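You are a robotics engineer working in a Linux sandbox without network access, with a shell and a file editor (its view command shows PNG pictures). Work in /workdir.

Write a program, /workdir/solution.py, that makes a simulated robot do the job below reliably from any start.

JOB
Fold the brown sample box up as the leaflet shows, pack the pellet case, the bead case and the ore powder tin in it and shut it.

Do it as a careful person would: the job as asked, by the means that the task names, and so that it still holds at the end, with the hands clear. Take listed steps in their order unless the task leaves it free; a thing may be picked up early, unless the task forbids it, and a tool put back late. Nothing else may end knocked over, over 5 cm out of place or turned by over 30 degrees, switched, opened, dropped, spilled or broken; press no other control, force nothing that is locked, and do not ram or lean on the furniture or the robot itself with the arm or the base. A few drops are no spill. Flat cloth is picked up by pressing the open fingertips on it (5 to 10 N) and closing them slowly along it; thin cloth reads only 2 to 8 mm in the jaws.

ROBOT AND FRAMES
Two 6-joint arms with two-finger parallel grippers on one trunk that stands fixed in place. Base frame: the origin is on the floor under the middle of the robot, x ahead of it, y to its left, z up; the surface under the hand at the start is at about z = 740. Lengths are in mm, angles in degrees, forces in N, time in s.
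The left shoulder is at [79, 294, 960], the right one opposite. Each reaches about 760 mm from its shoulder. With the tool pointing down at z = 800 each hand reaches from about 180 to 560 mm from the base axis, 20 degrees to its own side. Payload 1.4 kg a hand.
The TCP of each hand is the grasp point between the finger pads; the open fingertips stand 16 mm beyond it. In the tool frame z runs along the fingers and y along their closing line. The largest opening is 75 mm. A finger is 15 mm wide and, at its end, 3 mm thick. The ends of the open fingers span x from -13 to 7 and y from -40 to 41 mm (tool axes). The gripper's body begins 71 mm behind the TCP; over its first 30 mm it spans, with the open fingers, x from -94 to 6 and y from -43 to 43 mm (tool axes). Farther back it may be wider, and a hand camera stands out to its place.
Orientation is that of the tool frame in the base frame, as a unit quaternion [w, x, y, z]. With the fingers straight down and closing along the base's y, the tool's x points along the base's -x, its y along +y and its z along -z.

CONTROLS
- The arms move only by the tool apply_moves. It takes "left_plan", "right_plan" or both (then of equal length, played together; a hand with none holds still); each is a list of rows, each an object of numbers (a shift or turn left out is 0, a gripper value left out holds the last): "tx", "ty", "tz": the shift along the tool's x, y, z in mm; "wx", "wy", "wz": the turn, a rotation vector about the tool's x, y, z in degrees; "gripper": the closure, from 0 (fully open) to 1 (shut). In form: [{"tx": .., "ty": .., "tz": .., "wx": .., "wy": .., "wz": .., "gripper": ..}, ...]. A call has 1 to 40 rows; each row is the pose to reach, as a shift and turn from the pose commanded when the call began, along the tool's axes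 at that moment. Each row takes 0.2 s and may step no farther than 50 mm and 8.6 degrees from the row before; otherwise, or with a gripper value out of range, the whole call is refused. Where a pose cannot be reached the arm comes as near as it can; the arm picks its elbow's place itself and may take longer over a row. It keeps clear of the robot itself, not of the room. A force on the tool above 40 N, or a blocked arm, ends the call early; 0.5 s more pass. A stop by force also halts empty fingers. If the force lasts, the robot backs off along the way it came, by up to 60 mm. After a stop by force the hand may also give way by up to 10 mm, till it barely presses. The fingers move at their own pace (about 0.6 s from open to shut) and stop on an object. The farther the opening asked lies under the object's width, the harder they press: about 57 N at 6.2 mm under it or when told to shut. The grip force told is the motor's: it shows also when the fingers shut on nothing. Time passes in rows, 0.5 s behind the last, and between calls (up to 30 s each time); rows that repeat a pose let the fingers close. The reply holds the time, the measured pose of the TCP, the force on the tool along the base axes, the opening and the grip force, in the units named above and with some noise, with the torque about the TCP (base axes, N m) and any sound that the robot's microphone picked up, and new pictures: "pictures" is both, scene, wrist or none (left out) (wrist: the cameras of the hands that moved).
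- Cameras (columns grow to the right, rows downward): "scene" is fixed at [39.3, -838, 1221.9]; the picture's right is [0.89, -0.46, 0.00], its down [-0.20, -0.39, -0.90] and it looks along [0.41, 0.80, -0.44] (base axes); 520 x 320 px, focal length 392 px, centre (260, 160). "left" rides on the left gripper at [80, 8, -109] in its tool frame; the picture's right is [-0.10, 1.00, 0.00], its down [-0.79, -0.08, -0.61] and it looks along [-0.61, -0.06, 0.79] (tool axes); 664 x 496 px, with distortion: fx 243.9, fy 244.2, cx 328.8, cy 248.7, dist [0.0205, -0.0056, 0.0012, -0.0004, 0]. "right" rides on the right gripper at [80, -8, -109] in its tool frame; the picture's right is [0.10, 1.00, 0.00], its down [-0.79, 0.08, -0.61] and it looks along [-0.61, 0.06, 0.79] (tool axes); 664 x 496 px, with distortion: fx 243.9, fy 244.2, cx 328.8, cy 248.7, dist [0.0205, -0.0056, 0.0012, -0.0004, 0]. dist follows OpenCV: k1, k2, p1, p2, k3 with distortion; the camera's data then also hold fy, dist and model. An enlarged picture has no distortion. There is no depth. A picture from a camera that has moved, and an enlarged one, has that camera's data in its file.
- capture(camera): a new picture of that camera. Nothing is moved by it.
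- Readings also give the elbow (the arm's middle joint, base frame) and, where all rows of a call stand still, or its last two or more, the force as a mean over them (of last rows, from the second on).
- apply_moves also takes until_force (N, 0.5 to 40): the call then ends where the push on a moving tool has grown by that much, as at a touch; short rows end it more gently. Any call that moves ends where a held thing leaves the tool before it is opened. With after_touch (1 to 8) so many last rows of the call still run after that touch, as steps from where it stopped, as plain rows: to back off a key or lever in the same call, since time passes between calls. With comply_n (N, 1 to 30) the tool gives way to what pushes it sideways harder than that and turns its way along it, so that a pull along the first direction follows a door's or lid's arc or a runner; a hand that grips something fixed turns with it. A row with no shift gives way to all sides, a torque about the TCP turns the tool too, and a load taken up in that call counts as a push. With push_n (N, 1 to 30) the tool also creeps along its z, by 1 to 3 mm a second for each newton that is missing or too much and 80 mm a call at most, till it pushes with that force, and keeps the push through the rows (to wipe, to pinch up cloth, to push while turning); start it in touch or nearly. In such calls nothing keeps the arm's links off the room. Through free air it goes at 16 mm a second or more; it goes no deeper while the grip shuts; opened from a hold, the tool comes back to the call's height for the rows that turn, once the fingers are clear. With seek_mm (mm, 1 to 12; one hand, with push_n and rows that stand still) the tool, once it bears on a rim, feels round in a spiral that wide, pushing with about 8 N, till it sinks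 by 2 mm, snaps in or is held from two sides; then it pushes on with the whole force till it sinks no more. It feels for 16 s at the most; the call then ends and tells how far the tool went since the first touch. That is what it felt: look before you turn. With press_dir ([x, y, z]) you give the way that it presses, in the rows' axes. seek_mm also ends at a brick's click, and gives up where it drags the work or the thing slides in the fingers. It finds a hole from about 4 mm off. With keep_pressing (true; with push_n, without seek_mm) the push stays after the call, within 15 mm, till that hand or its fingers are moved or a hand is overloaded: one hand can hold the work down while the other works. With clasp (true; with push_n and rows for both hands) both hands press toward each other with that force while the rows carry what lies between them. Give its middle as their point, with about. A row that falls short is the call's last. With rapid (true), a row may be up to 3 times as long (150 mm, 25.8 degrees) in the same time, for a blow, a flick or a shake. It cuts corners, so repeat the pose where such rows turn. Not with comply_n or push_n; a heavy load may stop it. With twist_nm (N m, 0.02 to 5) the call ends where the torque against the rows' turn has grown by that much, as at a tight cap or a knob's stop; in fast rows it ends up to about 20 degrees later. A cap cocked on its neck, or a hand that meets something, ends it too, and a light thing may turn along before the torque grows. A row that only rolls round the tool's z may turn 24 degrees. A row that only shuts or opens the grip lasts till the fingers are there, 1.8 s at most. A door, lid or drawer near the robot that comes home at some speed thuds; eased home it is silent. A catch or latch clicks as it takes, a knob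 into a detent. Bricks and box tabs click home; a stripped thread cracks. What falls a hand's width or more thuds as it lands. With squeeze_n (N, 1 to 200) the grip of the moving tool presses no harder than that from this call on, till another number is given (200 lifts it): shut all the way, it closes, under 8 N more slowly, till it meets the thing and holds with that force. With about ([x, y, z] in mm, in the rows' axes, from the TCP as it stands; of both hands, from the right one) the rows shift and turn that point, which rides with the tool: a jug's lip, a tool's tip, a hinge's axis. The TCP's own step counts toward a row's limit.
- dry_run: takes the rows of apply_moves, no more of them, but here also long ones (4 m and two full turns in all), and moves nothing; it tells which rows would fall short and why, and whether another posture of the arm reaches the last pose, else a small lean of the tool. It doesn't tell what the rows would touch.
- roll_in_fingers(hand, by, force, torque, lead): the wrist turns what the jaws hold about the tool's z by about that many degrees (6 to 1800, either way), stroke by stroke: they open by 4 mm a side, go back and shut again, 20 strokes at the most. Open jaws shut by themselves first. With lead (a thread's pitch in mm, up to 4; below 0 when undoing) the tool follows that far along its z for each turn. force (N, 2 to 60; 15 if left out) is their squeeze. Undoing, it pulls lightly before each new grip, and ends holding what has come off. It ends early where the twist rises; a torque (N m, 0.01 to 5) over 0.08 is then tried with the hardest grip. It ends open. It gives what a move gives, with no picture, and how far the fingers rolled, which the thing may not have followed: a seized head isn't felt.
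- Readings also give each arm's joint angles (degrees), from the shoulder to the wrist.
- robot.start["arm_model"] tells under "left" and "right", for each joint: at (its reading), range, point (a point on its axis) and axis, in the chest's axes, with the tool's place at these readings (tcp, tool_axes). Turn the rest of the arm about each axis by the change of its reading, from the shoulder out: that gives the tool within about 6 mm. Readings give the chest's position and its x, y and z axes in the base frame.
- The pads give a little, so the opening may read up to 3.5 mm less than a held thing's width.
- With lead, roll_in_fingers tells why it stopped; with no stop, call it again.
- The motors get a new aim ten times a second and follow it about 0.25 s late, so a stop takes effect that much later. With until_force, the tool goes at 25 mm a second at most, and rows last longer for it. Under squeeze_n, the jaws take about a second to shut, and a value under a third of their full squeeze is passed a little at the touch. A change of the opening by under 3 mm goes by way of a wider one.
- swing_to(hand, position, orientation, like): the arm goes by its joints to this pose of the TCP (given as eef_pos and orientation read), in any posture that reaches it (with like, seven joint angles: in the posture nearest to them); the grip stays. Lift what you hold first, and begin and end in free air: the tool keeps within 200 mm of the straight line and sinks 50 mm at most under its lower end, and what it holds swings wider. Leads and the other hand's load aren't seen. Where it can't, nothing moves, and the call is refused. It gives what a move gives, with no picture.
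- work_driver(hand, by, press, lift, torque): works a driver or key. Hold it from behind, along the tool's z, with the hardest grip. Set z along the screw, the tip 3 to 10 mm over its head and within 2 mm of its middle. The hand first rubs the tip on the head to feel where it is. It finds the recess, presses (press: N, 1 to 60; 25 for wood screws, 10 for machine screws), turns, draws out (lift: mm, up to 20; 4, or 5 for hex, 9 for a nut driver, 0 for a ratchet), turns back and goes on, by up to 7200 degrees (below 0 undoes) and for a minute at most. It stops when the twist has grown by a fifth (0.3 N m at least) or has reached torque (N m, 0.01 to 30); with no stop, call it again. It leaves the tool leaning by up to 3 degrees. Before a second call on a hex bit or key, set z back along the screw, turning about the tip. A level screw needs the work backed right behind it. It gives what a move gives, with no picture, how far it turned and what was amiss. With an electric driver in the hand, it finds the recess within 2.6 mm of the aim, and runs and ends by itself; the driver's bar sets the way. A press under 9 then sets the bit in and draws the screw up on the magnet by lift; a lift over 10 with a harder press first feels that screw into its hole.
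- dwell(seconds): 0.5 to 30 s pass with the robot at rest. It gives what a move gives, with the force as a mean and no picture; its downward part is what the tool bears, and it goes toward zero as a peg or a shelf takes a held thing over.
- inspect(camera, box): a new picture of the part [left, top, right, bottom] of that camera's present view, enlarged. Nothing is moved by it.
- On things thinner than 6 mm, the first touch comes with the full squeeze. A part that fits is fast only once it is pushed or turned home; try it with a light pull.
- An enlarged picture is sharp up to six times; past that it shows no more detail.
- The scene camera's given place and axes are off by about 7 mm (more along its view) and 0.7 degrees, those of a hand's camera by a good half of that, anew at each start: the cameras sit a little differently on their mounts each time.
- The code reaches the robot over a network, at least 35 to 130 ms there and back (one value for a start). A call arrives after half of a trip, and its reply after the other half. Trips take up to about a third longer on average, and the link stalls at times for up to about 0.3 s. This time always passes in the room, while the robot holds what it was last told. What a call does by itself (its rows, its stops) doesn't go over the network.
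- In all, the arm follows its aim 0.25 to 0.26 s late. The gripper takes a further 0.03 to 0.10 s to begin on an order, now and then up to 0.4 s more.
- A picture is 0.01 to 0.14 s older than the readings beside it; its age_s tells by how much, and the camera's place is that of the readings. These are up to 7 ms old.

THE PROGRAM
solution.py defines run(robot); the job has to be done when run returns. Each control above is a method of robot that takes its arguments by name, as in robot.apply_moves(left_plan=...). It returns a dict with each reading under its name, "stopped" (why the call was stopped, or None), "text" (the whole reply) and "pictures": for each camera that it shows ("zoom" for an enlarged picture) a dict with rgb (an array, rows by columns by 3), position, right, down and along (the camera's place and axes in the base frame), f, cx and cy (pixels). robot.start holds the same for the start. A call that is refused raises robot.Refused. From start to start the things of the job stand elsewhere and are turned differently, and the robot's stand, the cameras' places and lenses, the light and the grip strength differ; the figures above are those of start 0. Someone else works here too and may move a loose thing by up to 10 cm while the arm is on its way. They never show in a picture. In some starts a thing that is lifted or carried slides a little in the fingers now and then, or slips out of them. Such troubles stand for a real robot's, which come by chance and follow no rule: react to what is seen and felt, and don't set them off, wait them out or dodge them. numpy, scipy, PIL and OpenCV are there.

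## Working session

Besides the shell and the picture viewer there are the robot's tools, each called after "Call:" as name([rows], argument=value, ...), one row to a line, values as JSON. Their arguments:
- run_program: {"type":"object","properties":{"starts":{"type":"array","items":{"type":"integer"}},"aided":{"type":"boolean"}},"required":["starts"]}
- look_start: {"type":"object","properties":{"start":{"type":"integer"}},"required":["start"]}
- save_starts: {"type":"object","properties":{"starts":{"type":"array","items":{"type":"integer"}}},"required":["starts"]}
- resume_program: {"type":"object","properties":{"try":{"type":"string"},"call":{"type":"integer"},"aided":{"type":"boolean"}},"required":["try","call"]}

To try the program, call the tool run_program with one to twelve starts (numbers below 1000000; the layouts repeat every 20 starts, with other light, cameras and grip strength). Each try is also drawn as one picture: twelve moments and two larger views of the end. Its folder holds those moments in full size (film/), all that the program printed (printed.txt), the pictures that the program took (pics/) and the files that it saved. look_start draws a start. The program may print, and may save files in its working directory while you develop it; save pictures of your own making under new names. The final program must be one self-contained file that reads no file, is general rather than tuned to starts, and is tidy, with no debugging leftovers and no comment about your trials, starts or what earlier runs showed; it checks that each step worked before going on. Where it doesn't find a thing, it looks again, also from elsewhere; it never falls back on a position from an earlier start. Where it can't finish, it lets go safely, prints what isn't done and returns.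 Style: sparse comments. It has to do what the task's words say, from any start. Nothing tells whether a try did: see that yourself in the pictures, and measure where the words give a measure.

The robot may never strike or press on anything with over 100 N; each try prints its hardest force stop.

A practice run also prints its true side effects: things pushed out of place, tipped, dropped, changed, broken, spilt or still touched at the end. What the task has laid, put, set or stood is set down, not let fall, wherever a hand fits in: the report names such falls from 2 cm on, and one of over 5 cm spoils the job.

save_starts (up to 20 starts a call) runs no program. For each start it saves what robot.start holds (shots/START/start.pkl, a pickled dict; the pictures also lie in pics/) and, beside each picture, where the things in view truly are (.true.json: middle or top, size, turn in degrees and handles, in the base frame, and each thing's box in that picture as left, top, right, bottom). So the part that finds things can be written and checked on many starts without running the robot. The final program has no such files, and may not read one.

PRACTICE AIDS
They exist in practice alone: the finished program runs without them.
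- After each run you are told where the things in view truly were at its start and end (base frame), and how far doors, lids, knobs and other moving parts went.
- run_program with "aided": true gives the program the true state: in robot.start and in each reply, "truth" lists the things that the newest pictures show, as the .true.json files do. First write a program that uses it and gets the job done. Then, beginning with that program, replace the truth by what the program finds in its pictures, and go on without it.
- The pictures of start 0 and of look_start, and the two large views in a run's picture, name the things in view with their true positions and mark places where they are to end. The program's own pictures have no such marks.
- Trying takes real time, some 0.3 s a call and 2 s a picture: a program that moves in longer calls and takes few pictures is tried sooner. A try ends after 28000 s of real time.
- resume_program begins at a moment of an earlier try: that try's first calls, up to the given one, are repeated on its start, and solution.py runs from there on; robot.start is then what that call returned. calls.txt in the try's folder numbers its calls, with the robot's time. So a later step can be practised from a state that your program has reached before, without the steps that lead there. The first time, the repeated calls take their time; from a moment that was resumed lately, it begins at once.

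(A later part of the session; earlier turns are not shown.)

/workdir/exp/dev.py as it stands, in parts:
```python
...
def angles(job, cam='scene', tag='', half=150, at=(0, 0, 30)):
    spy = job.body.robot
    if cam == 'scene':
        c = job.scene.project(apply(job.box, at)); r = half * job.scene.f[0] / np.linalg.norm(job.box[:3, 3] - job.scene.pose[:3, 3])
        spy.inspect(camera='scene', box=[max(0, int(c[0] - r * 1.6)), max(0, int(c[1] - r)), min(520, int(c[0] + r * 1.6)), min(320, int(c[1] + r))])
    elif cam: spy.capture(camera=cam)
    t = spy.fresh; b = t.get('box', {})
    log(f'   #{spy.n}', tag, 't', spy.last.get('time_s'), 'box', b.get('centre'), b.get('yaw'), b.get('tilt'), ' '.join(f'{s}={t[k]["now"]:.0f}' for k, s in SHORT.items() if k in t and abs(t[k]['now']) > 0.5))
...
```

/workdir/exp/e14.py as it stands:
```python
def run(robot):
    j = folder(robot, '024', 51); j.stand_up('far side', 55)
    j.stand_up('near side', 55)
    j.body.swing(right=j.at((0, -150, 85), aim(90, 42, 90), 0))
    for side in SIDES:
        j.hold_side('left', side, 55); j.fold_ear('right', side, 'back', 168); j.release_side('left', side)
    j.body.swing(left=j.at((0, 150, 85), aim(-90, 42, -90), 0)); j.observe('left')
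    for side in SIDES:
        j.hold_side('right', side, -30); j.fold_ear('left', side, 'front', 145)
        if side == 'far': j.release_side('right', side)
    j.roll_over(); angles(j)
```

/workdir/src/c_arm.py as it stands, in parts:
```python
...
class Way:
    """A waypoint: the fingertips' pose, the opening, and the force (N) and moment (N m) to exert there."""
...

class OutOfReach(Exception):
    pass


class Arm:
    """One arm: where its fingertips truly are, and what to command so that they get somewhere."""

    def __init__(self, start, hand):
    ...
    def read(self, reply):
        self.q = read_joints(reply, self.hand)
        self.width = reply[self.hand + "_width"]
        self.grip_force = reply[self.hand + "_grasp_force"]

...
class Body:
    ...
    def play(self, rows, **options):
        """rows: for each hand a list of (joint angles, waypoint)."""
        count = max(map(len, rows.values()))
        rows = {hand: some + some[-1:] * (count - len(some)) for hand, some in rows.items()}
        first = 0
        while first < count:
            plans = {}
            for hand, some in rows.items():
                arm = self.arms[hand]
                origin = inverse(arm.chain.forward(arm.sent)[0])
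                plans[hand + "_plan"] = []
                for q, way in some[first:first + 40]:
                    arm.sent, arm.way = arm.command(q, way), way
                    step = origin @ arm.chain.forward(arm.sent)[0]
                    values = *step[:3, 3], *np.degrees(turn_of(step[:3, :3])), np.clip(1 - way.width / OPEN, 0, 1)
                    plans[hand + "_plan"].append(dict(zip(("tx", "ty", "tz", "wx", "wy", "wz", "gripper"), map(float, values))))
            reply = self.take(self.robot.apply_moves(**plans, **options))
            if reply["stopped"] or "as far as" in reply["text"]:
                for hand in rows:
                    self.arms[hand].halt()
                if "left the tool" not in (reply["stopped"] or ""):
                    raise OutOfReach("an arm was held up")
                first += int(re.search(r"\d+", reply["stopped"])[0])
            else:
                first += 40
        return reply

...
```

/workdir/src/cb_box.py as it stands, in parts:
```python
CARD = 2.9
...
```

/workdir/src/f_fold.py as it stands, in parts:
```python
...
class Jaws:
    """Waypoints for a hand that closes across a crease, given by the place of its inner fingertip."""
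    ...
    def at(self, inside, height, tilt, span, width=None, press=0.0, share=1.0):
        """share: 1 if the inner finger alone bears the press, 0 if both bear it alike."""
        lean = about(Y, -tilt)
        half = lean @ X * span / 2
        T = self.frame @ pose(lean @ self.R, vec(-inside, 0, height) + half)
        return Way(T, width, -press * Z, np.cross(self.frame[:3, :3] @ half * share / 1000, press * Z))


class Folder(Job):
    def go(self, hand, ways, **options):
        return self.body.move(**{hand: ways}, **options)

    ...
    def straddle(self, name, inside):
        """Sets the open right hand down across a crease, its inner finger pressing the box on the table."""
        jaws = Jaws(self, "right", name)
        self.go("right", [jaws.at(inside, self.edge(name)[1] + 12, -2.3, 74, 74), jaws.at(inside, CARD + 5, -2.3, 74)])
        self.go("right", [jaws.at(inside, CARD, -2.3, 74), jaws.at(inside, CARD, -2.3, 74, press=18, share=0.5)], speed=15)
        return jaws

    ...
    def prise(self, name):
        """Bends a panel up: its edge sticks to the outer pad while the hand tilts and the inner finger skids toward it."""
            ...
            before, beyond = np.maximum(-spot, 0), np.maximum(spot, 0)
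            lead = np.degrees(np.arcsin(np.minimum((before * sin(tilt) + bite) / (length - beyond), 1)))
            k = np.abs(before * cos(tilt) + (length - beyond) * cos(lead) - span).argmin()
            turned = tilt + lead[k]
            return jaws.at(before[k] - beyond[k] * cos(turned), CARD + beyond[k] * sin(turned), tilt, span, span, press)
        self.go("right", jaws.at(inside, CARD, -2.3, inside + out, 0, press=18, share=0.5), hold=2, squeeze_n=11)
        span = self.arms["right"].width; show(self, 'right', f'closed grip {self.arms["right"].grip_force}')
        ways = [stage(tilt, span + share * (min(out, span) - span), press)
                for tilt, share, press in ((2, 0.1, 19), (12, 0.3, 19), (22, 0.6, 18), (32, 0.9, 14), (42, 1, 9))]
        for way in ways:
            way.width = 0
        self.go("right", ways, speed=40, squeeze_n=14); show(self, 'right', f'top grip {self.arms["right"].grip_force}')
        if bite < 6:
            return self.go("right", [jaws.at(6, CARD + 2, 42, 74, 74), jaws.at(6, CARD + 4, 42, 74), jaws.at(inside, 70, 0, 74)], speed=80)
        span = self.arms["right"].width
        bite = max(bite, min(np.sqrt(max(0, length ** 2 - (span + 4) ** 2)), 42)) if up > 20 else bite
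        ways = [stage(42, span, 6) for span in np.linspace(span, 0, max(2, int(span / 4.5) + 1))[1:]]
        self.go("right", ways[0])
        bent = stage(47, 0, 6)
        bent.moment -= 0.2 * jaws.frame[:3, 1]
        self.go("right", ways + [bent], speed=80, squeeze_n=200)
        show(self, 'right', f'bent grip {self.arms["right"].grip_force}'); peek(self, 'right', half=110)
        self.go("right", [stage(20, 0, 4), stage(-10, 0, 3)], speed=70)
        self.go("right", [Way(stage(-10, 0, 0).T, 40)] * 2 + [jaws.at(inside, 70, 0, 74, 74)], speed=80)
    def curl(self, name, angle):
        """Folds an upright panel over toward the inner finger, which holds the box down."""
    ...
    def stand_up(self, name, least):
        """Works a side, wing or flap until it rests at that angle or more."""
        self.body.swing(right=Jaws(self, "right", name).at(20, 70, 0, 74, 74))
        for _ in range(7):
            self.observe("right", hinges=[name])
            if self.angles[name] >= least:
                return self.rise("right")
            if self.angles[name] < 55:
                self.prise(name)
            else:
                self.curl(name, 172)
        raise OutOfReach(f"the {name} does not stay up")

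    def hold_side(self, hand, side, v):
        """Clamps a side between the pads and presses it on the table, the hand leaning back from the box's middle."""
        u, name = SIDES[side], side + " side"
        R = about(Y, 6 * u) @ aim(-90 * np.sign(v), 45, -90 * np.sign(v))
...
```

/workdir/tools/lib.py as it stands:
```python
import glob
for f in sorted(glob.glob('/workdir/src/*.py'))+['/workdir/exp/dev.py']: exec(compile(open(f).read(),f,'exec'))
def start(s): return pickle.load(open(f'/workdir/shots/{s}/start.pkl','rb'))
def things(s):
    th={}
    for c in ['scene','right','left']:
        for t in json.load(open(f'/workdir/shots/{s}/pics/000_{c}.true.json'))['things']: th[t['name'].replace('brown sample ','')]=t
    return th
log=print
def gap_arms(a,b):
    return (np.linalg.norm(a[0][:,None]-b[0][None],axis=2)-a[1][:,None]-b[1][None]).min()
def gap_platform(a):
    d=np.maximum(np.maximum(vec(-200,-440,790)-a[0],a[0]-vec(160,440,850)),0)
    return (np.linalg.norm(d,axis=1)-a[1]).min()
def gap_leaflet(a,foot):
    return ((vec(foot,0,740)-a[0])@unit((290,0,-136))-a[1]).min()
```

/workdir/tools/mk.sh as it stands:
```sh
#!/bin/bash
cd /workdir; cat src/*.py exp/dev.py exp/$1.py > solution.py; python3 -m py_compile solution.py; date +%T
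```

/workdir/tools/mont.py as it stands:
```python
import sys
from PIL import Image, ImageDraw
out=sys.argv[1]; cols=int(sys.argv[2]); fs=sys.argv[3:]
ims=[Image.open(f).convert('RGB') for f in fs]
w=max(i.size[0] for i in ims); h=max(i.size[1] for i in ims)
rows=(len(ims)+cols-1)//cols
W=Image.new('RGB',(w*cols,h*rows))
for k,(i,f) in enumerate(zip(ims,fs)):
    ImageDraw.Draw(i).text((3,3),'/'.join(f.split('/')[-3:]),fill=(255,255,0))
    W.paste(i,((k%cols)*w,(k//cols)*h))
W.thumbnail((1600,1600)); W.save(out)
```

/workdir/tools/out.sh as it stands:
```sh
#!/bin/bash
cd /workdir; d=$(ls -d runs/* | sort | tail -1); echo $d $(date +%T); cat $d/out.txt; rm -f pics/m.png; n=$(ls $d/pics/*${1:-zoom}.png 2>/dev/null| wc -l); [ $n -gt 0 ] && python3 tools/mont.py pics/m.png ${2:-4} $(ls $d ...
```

```bash
cd /workdir && python3 - <<'E'
s=open('src/f_fold.py').read()
s=s.replace("press=18, share=0.5","press=14, share=0.35").replace("((2, 0.1, 19), (12, 0.3, 19), (22, 0.6, 18), (32, 0.9, 14), (42, 1, 9))","((2, 0.0, 18), (12, 0.1, 19), (22, 0.3, 18), (32, 0.6, 14), (42, 0.8, 9))")
s=s.replace("if bite < 6:","if bite < 19:").replace("jaws.at(6, CARD + 2, 42, 74, 74), jaws.at(6, CARD + 4, 42, 74)","jaws.at(10, CARD + 2, 42, 74, 74), jaws.at(10, CARD + 4, 42, 74)").replace(" if up > 20 else bite","")
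s=s.replace('''            if self.angles[name] < 55:
                self.prise(name)
            else:
                self.curl(name, 172)
''','''            try:
                if self.angles[name] < 55:
                    self.prise(name)
                else:
                    self.curl(name, 172)
            except Stopped:
                self.go("right", Way(self.arms["right"].way.T, 74), hold=2)
                self.go("right", Jaws(self, "right", name).at(20, 70, 0, 74))
''')
open('src/f_fold.py','w').write(s)
s=open('src/c_arm.py').read()
s=s.replace('''class OutOfReach(Exception):
    pass
''','''class OutOfReach(Exception):
    pass


class Stopped(Exception):
    pass
''').replace('raise OutOfReach("an arm was held up")','raise Stopped("an arm was held up")')
open('src/c_arm.py','w').write(s)
E
sed -i "s/^    j.stand_up('near side', 55)/    if abs(j.box[0, 3] - 385) > 12: j.slide(on_table((385, -135, table_place(j.box)[2])), dict(right=((0, 0), aim(0))))\n&/" exp/e14.py; python3 tools/pre.py e14; tools/mk.sh e14
```

```text
checked; leads over limit: {}
02:14:46
```

Call:
resume_program(try="024_start0", call=51, aided=true)

```text
start 0: the program crashed; ended at 347 s after 122 calls; force stops 3, the hardest at 40 N; side effects: sample box right side is still touched; picture: runs/031_start0/film.png
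truly, at the start (base frame, mm): brown sample box middle [387.0, -86.0, 741.0], turned -175.0 degrees; pellet case middle [370.0, 231.0, 749.0], turned 29.0 degrees; brown sample box inside top [387.0, -88.0, 743.0], turned -175.0 degrees; bead case middle [542.0, 243.0, 749.0], turned -145.0 degrees; ore powder tin middle [607.0, 152.0, 749.0], turned -128.0 degrees; brown sample box inner wall middle [371.0, 88.0, 741.0], turned to -0.0 degrees (shut 90.0, open 0.0); brown sample box right side middle [277.0, -96.0, 741.0], turned to -0.0 degrees (shut 90.0, open 0.0); brown sample box right front ear middle [266.0, 18.0, 741.0], turned to -0.0 degrees (shut 90.0, open 0.0); brown sample box wall top middle [374.0, 59.0, 741.0], turned to -0.0 degrees (shut 90.0, open 0.0); brown sample box front wall middle [376.0, 29.0, 741.0], turned to -0.0 degrees (shut 90.0, open 0.0); brown sample box right back ear middle [288.0, -211.0, 741.0], turned to 0.0 degrees (shut 90.0, open 0.0); brown sample box left front ear middle [486.0, 39.0, 741.0], turned to -0.0 degrees (shut 90.0, open 0.0); brown sample box back wall middle [398.0, -201.0, 741.0], turned to -0.0 degrees (shut 90.0, open 0.0); brown sample box left side middle [497.0, -76.0, 741.0], turned to -0.0 degrees (shut 90.0, open 0.0); brown sample box right lid wing middle [308.0, -324.0, 741.0], turned to 0.0 degrees (shut 90.0, open 0.0); brown sample box left back ear middle [508.0, -190.0, 741.0], turned to 0.0 degrees (shut 90.0, open 0.0)
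truly, at the end (base frame, mm): brown sample box middle [369.0, -140.0, 764.0], turned -179.0 degrees; brown sample box inside top [369.0, -141.0, 766.0], turned -179.0 degrees; ore powder tin middle [607.0, 152.0, 749.0], turned -128.0 degrees; brown sample box right side middle [284.0, -140.0, 808.0], turned to 72.2 degrees (shut 90.0, open 0.0); brown sample box right back ear middle [314.0, -226.0, 812.0], turned to 88.2 degrees (shut 90.0, open 0.0); brown sample box inner wall middle [366.0, 35.0, 763.0], turned to 0.0 degrees (shut 90.0, open 0.0); brown sample box wall top middle [367.0, 6.0, 763.0], turned to -0.0 degrees (shut 90.0, open 0.0); brown sample box front wall middle [367.0, -24.0, 763.0], turned to 0.9 degrees (shut 90.0, open 0.0); brown sample box back wall middle [371.0, -255.0, 766.0], turned to -0.4 degrees (shut 90.0, open 0.0); brown sample box right front ear middle [311.0, -46.0, 809.0], turned to 74.9 degrees (shut 90.0, open 0.0); brown sample box left back ear middle [440.0, -225.0, 786.0], turned to 87.9 degrees (shut 90.0, open 0.0); brown sample box left front ear middle [437.0, -47.0, 783.0], turned to 78.7 degrees (shut 90.0, open 0.0); brown sample box left side middle [464.0, -138.0, 771.0], turned to 72.9 degrees (shut 90.0, open 0.0); brown sample box right lid wing middle [274.0, -371.0, 787.0], turned to 0.2 degrees (shut 90.0, open 0.0); brown sample box lid middle [372.0, -366.0, 767.0], turned to -0.5 degrees (shut 90.0, open 0.0); brown sample box left lid wing middle [470.0, -368.0, 746.0], turned to 0.3 degrees (shut 90.0, open 0.0)
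truly, parts that move: brown sample box inner wall turns from 90 (shut) to 0 (open) degrees: -0 at the start, -0 to -0 on the way, 0 at the end; brown sample box right side turns from 90 (shut) to 0 (open) degrees: -0 at the start, -0 to 132.7 on the way, 72.2 at the end; brown sample box right front ear turns from 90 (shut) to 0 (open) degrees: -0 at the start, -0 to 146.6 on the way, 74.9 at the end; brown sample box wall top turns from 90 (shut) to 0 (open) degrees: -0 at the start, -0 to -0 on the way, -0 at the end; brown sample box front wall turns from 90 (shut) to 0 (open) degrees: -0 at the start, -0 to 0.9 on the way, 0.9 at the end; brown sample box right back ear turns from 90 (shut) to 0 (open) degrees: 0 at the start, 0 to 169.5 on the way, 88.2 at the end; brown sample box left front ear turns from 90 (shut) to 0 (open) degrees: -0 at the start, -1.7 to 154.8 on the way, 78.7 at the end; brown sample box back wall turns from 90 (shut) to 0 (open) degrees: -0 at the start, -0.4 to 0.5 on the way, -0.4 at the end
Traceback (most recent call last):
  File "solution.py", line 907, in run
    j.roll_over(); angles(j)
    ~~~~~~~~~~~^^
  File "solution.py", line 784, in roll_over
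    self.go("left", jaws.at(-97, 5, -45, 0)); angles(self)
    ~~~~~~~^^^^^^^^^^^^^^^^^^^^^^^^^^^^^^^^^
  File "solution.py", line 654, in go
    return self.body.move(**{hand: ways}, **options)
           ~~~~~~~~~~~~~~^^^^^^^^^^^^^^^^^^^^^^^^^^^
  File "solution.py", line 353, in move
    return self.play({hand: some[1:] + some[-1:] * hold for hand, some in rows.items()}, **options)
           ~~~~~~~~~^^^^^^^^^^^^^^^^^^^^^^^^^^^^^^^^^^^^^^^^^^^^^^^^^^^^^^^^^^^^^^^^^^^^^^^^^^^^^^^
  File "solution.py", line 328, in play
    raise Stopped("an arm was held up")
<run_path>.Stopped: an arm was held up
```

```bash
cd /workdir && tools/out.sh zoom 4 12 | grep -v -e closed -e 'top grip'| cut -c1-170
```

```text
runs/031_start0 02:21:21
   #53 OBS t 123.1 box [389.0, -134.0, 742.0] -179.0 0 Rs=0.8
   #59 OBS t 136.1 box [387.0, -134.0, 741.0] -179.0 0 Rs=0.8 Ls=6
   #65 OBS t 147.7 box [384.0, -134.0, 741.0] -178.0 0 Rs=0.7 Ls=15
   #71 OBS t 160.1 box [381.0, -135.0, 741.0] -178.0 0 Rs=0.7 Ls=28.7 fw=0.5
#77 bent grip 56.6 r tip [75.4 -0.1  6.9] err [-1.6 -0.1 -2.9] ang 0.7 push [-1.4 -0.1 -3. ] w 2.2 ft 9
   #78  t 171.6 box [375.0, -136.0, 741.0] -178.0 0 Rs=0.6 Ls=135.5 Lfe=-1.7 Lbe=-1.7
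   #81 OBS t 176.4 box [377.0, -133.0, 741.0] -178.0 0 Rs=0.6 Ls=72.8 Lfe=-1.3 Lbe=-1.3
   #84 OBS t 180.9 box [377.0, -133.0, 741.0] -178.0 0 Rs=0.6 Ls=72.8 Lfe=-1.3 Lbe=-1.3
   #87 >> stopped in row 3 (right hand): the force on the tool passed its limit at 40 N (the readings are from after the stop); the commanded pose is now the measured one
   #88 >> None ['stops so far: 1, the hardest at 40 N']
   #89 >> None ['stops so far: 1, the hardest at 40 N']
   #90 OBS t 189.0 box [378.0, -133.0, 741.0] -178.0 0 Rs=1 Ls=72.6 Lfe=-1.3 Lbe=-1.3
   #91 >> None ['stops so far: 1, the hardest at 40 N']
   #92 >> None ['stops so far: 1, the hardest at 40 N']
   #93 >> None ['stops so far: 1, the hardest at 40 N']
   #94 >> None ['stops so far: 1, the hardest at 40 N']
   #95 >> None ['stops so far: 1, the hardest at 40 N']
   #96 OBS t 201.7 box [376.0, -132.0, 741.0] -178.0 0 Rs=11 Ls=72.4 Lfe=-1.2 Lbe=-1.3
   #97 >> None ['stops so far: 1, the hardest at 40 N']
   #98 >> None ['stops so far: 1, the hardest at 40 N']
   #99 >> None ['stops so far: 1, the hardest at 40 N']
   #100 >> None ['stops so far: 1, the hardest at 40 N']
   #101 >> None ['stops so far: 1, the hardest at 40 N']
   #102 OBS t 213.5 box [380.0, -132.0, 741.0] -178.0 0 Rs=19.4 Ls=72 Lfe=-1.1 Lbe=-1.2 fw=0.5
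   #103 >> None ['stops so far: 1, the hardest at 40 N']
   #104 >> None ['stops so far: 1, the hardest at 40 N']
   #105 >> stopped in row 3 (right hand): the force on the tool passed its limit at 40 N (the readings are from after the stop); the commanded pose is now the measured on
   #106 >> None ['stops so far: 2, the hardest at 40 N']
   #107 >> None ['stops so far: 2, the hardest at 40 N']
   #108 OBS t 221.7 box [380.0, -132.0, 741.0] -178.0 0 Rs=19.9 Ls=72 Lfe=-1.1 Lbe=-1.2
   #109 >> None ['stops so far: 2, the hardest at 40 N']
   #110 >> None ['stops so far: 2, the hardest at 40 N']
   #111 >> None ['stops so far: 2, the hardest at 40 N']
   #112 >> None ['stops so far: 2, the hardest at 40 N']
   #113 >> None ['stops so far: 2, the hardest at 40 N']
   #114 OBS t 233.4 box [384.0, -133.0, 741.0] -178.0 0 Rs=28.1 Ls=71.7 Lfe=-1.1 Lbe=-1.2
   #115 >> None ['stops so far: 2, the hardest at 40 N']
   #116 >> None ['stops so far: 2, the hardest at 40 N']
   #117 >> None ['stops so far: 2, the hardest at 40 N']
   #118 >> None ['stops so far: 2, the hardest at 40 N']
   #119 >> None ['stops so far: 2, the hardest at 40 N']
   #120 >> None ['stops so far: 2, the hardest at 40 N']
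#120 bent grip 57.1 r tip [-78.6   3.5   5.1] err [-1.6  3.5 -4.7] ang 3.6 push [ 0.1  0.1 -4.8] w 2.2 ft 7
   #121  t 244.8 box [386.0, -131.0, 741.0] -179.0 0 Rs=132.7 Ls=71.5 Lfe=-1.1 Lbe=-1.2
   #122 >> None ['stops so far: 2, the hardest at 40 N']
   #123 >> None ['stops so far: 2, the hardest at 40 N']
   #124 OBS t 249.7 box [378.0, -135.0, 742.0] -178.0 0 Rs=70.8 Ls=71.5 Lfe=-1 Lbe=-1.2
   #125 >> None ['stops so far: 2, the hardest at 40 N']
   #126 >> None ['stops so far: 2, the hardest at 40 N']
   #127 >> None ['stops so far: 2, the hardest at 40 N']
   #128 >> None ['stops so far: 2, the hardest at 40 N']
   #129 >> None ['stops so far: 2, the hardest at 40 N']
   #130 >> None ['stops so far: 2, the hardest at 40 N']
#130 hold l tip [85.6 53.9 19.1] err [-1.4 -1.1 -4.9] ang 0.3 push [  0.    0.7 -11.5] w 1.9 ft 9
   #131 >> None ['stops so far: 2, the hardest at 40 N']
   #132 >> None ['stops so far: 2, the hardest at 40 N']
#132 far back ear r tip [ 75.2 -42.3  29. ] err [ 1.9  0.7 -1.3] ang 0.9 push [ 0.7  0.7 -1.5] w 0.0 ft 6
   #133  t 272.1 box [378.0, -133.0, 741.0] -178.0 0 Rs=70.6 Ls=83.7 Lfe=-1 Lbe=171.3
   #134 >> None ['stops so far: 2, the hardest at 40 N']
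   #135 OBS t 274.4 box [378.0, -133.0, 741.0] -178.0 0 Ls=83.8 Lfe=-1 Lbe=88.3
   #136 >> None ['stops so far: 2, the hardest at 40 N']
   #137 >> None ['stops so far: 2, the hardest at 40 N']
   #138 >> None ['stops so far: 2, the hardest at 40 N']
   #139 >> None ['stops so far: 2, the hardest at 40 N']
   #140 >> None ['stops so far: 2, the hardest at 40 N']
   #141 >> None ['stops so far: 2, the hardest at 40 N']
#141 hold l tip [-90.8  53.7  21.3] err [-3.8 -1.3 -2.7] ang 1.0 push [-0.3  1.7 -9.9] w 2.2 ft 13
   #142 >> None ['stops so far: 2, the hardest at 40 N']
   #143 >> None ['stops so far: 2, the hardest at 40 N']
#143 near back ear r tip [-79.  -41.4  28.1] err [-5.7  1.6 -2.3] ang 1.9 push [-1.1  1.2 -3.4] w 0.0 ft 3
   #144  t 292.8 box [372.0, -137.0, 742.0] -179.0 0 Rs=84.3 Ls=72.7 Lfe=-1 Rbe=169.5 Lbe=88
   #145 >> None ['stops so far: 2, the hardest at 40 N']
   #146 OBS t 295.1 box [372.0, -137.0, 742.0] -179.0 0 Rs=84.3 Ls=72.7 Rbe=88.4 Lbe=88
   #147 >> None ['stops so far: 2, the hardest at 40 N']
   #148 >> None ['stops so far: 2, the hardest at 40 N']
   #149 >> None ['stops so far: 2, the hardest at 40 N']
   #150 OBS t 300.9 box [372.0, -137.0, 741.0] -179.0 0 Rs=71 Ls=72.7 Lfe=-1 Rbe=88.3 Lbe=88
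   #151 >> None ['stops so far: 2, the hardest at 40 N']
   #152 >> None ['stops so far: 2, the hardest at 40 N']
   #153 >> None ['stops so far: 2, the hardest at 40 N']
   #154 >> None ['stops so far: 2, the hardest at 40 N']
#154 hold r tip [ 85.  -28.3  17.4] err [-2.   1.7 -6.6] ang 0.9 push [ -0.1  -0.3 -11.3] w 1.9 ft 10
   #155 >> None ['stops so far: 2, the hardest at 40 N']
   #156 >> None ['stops so far: 2, the hardest at 40 N']
#156 far front ear l tip [62.3 47.4 35.1] err [ 4.4 -4.5  3.1] ang 1.5 push [ 0.7 -0.4 -1.1] w 0.0 ft 5
   #157  t 315.6 box [370.0, -136.0, 741.0] -179.0 0 Rs=70.7 Ls=82.7 Lfe=154.8 Rbe=88.2 Lbe=88
   #158 >> None ['stops so far: 2, the hardest at 40 N']
   #159 OBS t 317.9 box [370.0, -136.0, 741.0] -179.0 0 Rs=70.7 Ls=82.7 Lfe=78.9 Rbe=88.2 Lbe=88
   #160 >> None ['stops so far: 2, the hardest at 40 N']
   #161 >> None ['stops so far: 2, the hardest at 40 N']
   #162 >> None ['stops so far: 2, the hardest at 40 N']
   #163 >> None ['stops so far: 2, the hardest at 40 N']
   #164 >> None ['stops so far: 2, the hardest at 40 N']
   #165 >> None ['stops so far: 2, the hardest at 40 N']
#165 hold r tip [-88.4 -28.4  21.8] err [-1.4  1.6 -2.2] ang 1.1 push [ -0.2  -0.9 -11.8] w 1.9 ft 13
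   #166 >> None ['stops so far: 2, the hardest at 40 N']
   #167 >> None ['stops so far: 2, the hardest at 40 N']
#167 near front ear l tip [-60.6  50.3  30.6] err [-2.8 -1.6 -1.4] ang 1.1 push [-0.2 -1.6 -2.3] w 0.0 ft 5
   #168  t 336.4 box [365.0, -135.0, 741.0] -179.0 0 Rs=85.5 Ls=72.9 Rfe=146.6 Lfe=78.7 Rbe=88.2 Lbe=88
   #169 >> None ['stops so far: 2, the hardest at 40 N']
   #170 OBS t 338.7 box [365.0, -135.0, 741.0] -179.0 0 Rs=85.5 Ls=72.9 Rfe=74.9 Lfe=78.7 Rbe=88.2 Lbe=88
   #171 >> None ['stops so far: 2, the hardest at 40 N']
   #172 >> None ['stops so far: 2, the hardest at 40 N']
   #173 >> stopped in row 3 (left hand): the force on the tool passed its limit at 40 N (the readings are from after the stop); the commanded pose is now the measured one
```

```bash
cd /workdir && wc -l src/*.py exp/dev.py exp/e14.py && cat src/f_fold.py
```

```text
  110 src/a_geom.py
   40 src/b_view.py
  225 src/c_arm.py
   40 src/cb_box.py
  169 src/d_calib.py
   40 src/e_job.py
  170 src/f_fold.py
  101 exp/dev.py
   12 exp/e14.py
  907 total


def cos(degrees):
    return np.cos(np.radians(degrees))


def sin(degrees):
    return np.sin(np.radians(degrees))


class Jaws:
    """Waypoints for a hand that closes across a crease, given by the place of its inner fingertip."""

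    def __init__(self, job, hand, name, along=0.0, lean=0.0):
        self.frame = job.box @ flat_crease(name) @ pose(p=(0, along, -CARD / 2))
        outward = self.frame[:3, 3] - job.arms[hand].chain.points[0]
        yaw = 90 * np.sign(outward @ self.frame[:3, 1])
        self.R = aim(yaw, lean, yaw)

    def at(self, inside, height, tilt, span, width=None, press=0.0, share=1.0):
        """share: 1 if the inner finger alone bears the press, 0 if both bear it alike."""
        lean = about(Y, -tilt)
        half = lean @ X * span / 2
        T = self.frame @ pose(lean @ self.R, vec(-inside, 0, height) + half)
        return Way(T, width, -press * Z, np.cross(self.frame[:3, :3] @ half * share / 1000, press * Z))


class Folder(Job):
    def go(self, hand, ways, **options):
        return self.body.move(**{hand: ways}, **options)

    def rise(self, *hands, height=75):
        tips = {hand: self.arms[hand].way.T for hand in hands}
        self.body.move(speed=100, **{hand: [Way(T), Way(pose(p=max(0, TABLE + height - T[2, 3]) * Z) @ T)] for hand, T in tips.items()})

    def park(self, hand):
        self.body.swing(**{hand: Way(pose(aim(0), (330, 230 if hand == "left" else -470, TABLE + 150)), OPEN)})

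    def slide(self, goal, spots):
        """Drags the box to the goal with fingertips pressed on it; spots: for each hand a point and a posture."""
        self.body.swing(**{hand: self.at((*point, 85), R, 0) for hand, (point, R) in spots.items()})
        paths = {}
        for hand, (point, R) in spots.items():
            first, last = (T @ pose(R, (*point, CARD)) for T in (self.box, goal))
            drag = 3.2 * unit(last[:3, 3] - first[:3, 3]) - 8 * Z
            paths[hand] = [Way(first), Way(first, force=-8 * Z), Way(first, force=drag), Way(last, force=drag), Way(last, force=-8 * Z)]
        self.body.move(**paths)
        self.rise(*spots)
        self.box = goal
        self.observe(*spots)

    def straddle(self, name, inside):
        """Sets the open right hand down across a crease, its inner finger pressing the box on the table."""
        jaws = Jaws(self, "right", name)
        self.go("right", [jaws.at(inside, self.edge(name)[1] + 12, -2.3, 74, 74), jaws.at(inside, CARD + 5, -2.3, 74)])
        self.go("right", [jaws.at(inside, CARD, -2.3, 74), jaws.at(inside, CARD, -2.3, 74, press=14, share=0.35)], speed=15)
        return jaws

    def edge(self, name):
        """How far a panel's free edge lies outside its crease, and how high."""
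        length = (np.subtract(PANELS[name][3], PANELS[name][1]) @ PANELS[name][2]).max()
        return length * cos(self.angles[name]), length * sin(self.angles[name])

    def prise(self, name):
        """Bends a panel up: its edge sticks to the outer pad while the hand tilts and the inner finger skids toward it."""
        out, up = self.edge(name)
        length, bite = np.hypot(out, up), min(up + 1, 42)
        inside = min(69 - out, 20)
        jaws = self.straddle(name, inside)

        def stage(tilt, span, press):
            spot = np.linspace(-30, length - bite, 200)  # the inner fingertip's way along the card, from the crease
            before, beyond = np.maximum(-spot, 0), np.maximum(spot, 0)
            lead = np.degrees(np.arcsin(np.minimum((before * sin(tilt) + bite) / (length - beyond), 1)))
            k = np.abs(before * cos(tilt) + (length - beyond) * cos(lead) - span).argmin()
            turned = tilt + lead[k]
            return jaws.at(before[k] - beyond[k] * cos(turned), CARD + beyond[k] * sin(turned), tilt, span, span, press)
        self.go("right", jaws.at(inside, CARD, -2.3, inside + out, 0, press=14, share=0.35), hold=2, squeeze_n=11)
        span = self.arms["right"].width; show(self, 'right', f'closed grip {self.arms["right"].grip_force}')
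        ways = [stage(tilt, span + share * (min(out, span) - span), press)
                for tilt, share, press in ((2, 0.0, 18), (12, 0.1, 19), (22, 0.3, 18), (32, 0.6, 14), (42, 0.8, 9))]
        for way in ways:
            way.width = 0
        self.go("right", ways, speed=40, squeeze_n=14); show(self, 'right', f'top grip {self.arms["right"].grip_force}')
        if bite < 19:
            return self.go("right", [jaws.at(10, CARD + 2, 42, 74, 74), jaws.at(10, CARD + 4, 42, 74), jaws.at(inside, 70, 0, 74)], speed=80)
        span = self.arms["right"].width
        bite = max(bite, min(np.sqrt(max(0, length ** 2 - (span + 4) ** 2)), 42))
        ways = [stage(42, span, 6) for span in np.linspace(span, 0, max(2, int(span / 4.5) + 1))[1:]]
        self.go("right", ways[0])
        bent = stage(47, 0, 6)
        bent.moment -= 0.2 * jaws.frame[:3, 1]
        self.go("right", ways + [bent], speed=80, squeeze_n=200)
        show(self, 'right', f'bent grip {self.arms["right"].grip_force}'); peek(self, 'right', half=110)
        self.go("right", [stage(20, 0, 4), stage(-10, 0, 3)], speed=70)
        self.go("right", [Way(stage(-10, 0, 0).T, 40)] * 2 + [jaws.at(inside, 70, 0, 74, 74)], speed=80)

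    def curl(self, name, angle):
        """Folds an upright panel over toward the inner finger, which holds the box down."""
        inside, tilt = min(68 - self.edge(name)[0], 52), 28
        jaws = self.straddle(name, inside)
        least = (inside * sin(angle) + CARD / 2) / sin(angle - tilt)
        ways = [jaws.at(inside, CARD, min(tilt, 5 * k), span, span, press=19) for k, span in enumerate(np.linspace(74, least, 13))]
        self.go("right", ways[1:], squeeze_n=50, hold=1)
        show(self, 'right', 'curled'); peek(self, 'right', half=110)
        self.go("right", ways[-3::-2] + [jaws.at(inside, CARD, 0, 74), jaws.at(inside - 10, 70, 0, 74)], speed=80)

    def stand_up(self, name, least):
        """Works a side, wing or flap until it rests at that angle or more."""
        self.body.swing(right=Jaws(self, "right", name).at(20, 70, 0, 74, 74))
        for _ in range(7):
            self.observe("right", hinges=[name])
            if self.angles[name] >= least:
                return self.rise("right")
            try:
                if self.angles[name] < 55:
                    self.prise(name)
                else:
                    self.curl(name, 172)
            except Stopped:
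                self.go("right", Way(self.arms["right"].way.T, 74), hold=2)
                self.go("right", Jaws(self, "right", name).at(20, 70, 0, 74))
        raise OutOfReach(f"the {name} does not stay up")

    def hold_side(self, hand, side, v):
        """Clamps a side between the pads and presses it on the table, the hand leaning back from the box's middle."""
        u, name = SIDES[side], side + " side"
        R = about(Y, 6 * u) @ aim(-90 * np.sign(v), 45, -90 * np.sign(v))
        self.body.swing(**{hand: self.at((u * 102, v, 75), R, 52)})
        self.go(hand, self.at((u * 102, v, 24), R), speed=80)
        self.go(hand, [self.at((u * 95, v, 24), R, 0), self.at((u * 87, v, 24), R)], hold=1, squeeze_n=200)
        self.go(hand, self.at((u * 87, v, 24), R, force=-12 * Z))
        self.angles[name] = 84; show(self, hand, 'hold')

    def release_side(self, hand, side):
        T = self.arms[hand].way.T
        self.go(hand, [Way(T), Way(pose(p=self.box[:3, :3] @ (SIDES[side] * 14, 0, 5)) @ T, 52)], hold=1)
        self.rise(hand)

    def fold_ear(self, hand, side, end, angle):
        name, u, v = f"{side} {end} ear", SIDES[side], ENDS[end]
        R = aim(-90 * v, 42, -90 * v)

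        def behind(turned, gap=5.0, up=0.0, push=0.0):
            T = folded(name, {**self.angles, name: turned})
            return self.at(apply(T, (u * 112, v * 130, CARD / 2 - gap)) + up * Z, R, 0, push * T[:3, 2])
        first = self.angles[name]
        self.go(hand, [behind(first, 18, 55), behind(first, 18)], speed=100)
        self.go(hand, [behind(turned, push=turned / 110) for turned in np.linspace(first, angle, 11)], speed=55)
        show(self, hand, name); peek(self, hand, half=130)
        self.go(hand, [behind(angle - 35), behind(angle - 70, 12), behind(angle - 70, 12, 45)], speed=80)
        self.observe(hand, hinges=[name])

    def roll_over(self):
        """One finger rolls the inner wall over the ears, the other backs the front wall; closing snaps the tabs in."""
        jaws = Jaws(self, "left", "front", along=30, lean=15)
        held = self.arms["right"].way
        self.body.swing(left=jaws.at(-130, 85, -45, 0, 0))
        self.body.move(left=jaws.at(-130, 5, -45, 0), right=Way(pose(p=40 * Z) @ held.T), speed=80)
        self.go("left", jaws.at(-97, 5, -45, 0)); angles(self)
        self.go("left", jaws.at(-92, 36, -45, 0))
        self.go("right", [Way(held.T), held]); angles(self)
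        self.go("left", [jaws.at(-90 * cos(a), 90 * sin(a) + 2, -45, span, span) for a, span in ((30, 0), (42, 12), (54, 24), (66, 36), (78, 48), (90, 48))]); showf(self, 'left'); peek(self, 'right', 'left', half=110)
        for inside, height, tilt, span in ((17, 90, 45, 48), (31, 78, 45, 48), (37, 60, 32, 48), (36, 51, 25, 44), (34, 42, 18, 39), (30, 34, 12, 33), (24, 28, 7, 27), (16, 24, 3, 18), (7.5, 22, 0, 9)):
            self.go("left", jaws.at(inside, height, -tilt, span, span), squeeze_n=30, speed=40)
            if tilt in (32, 18, 7, 0): showf(self, 'left'); peek(self, 'right', 'left', half=110)
        self.go("left", jaws.at(7.5, 22, 0, 9, 0), hold=2); showf(self, 'left'); peek(self, 'right', 'left', half=110)
        self.go("left", jaws.at(23, 22, 0, 40, 40), hold=1)
        self.rise("left")
        self.observe("left", "right")
```

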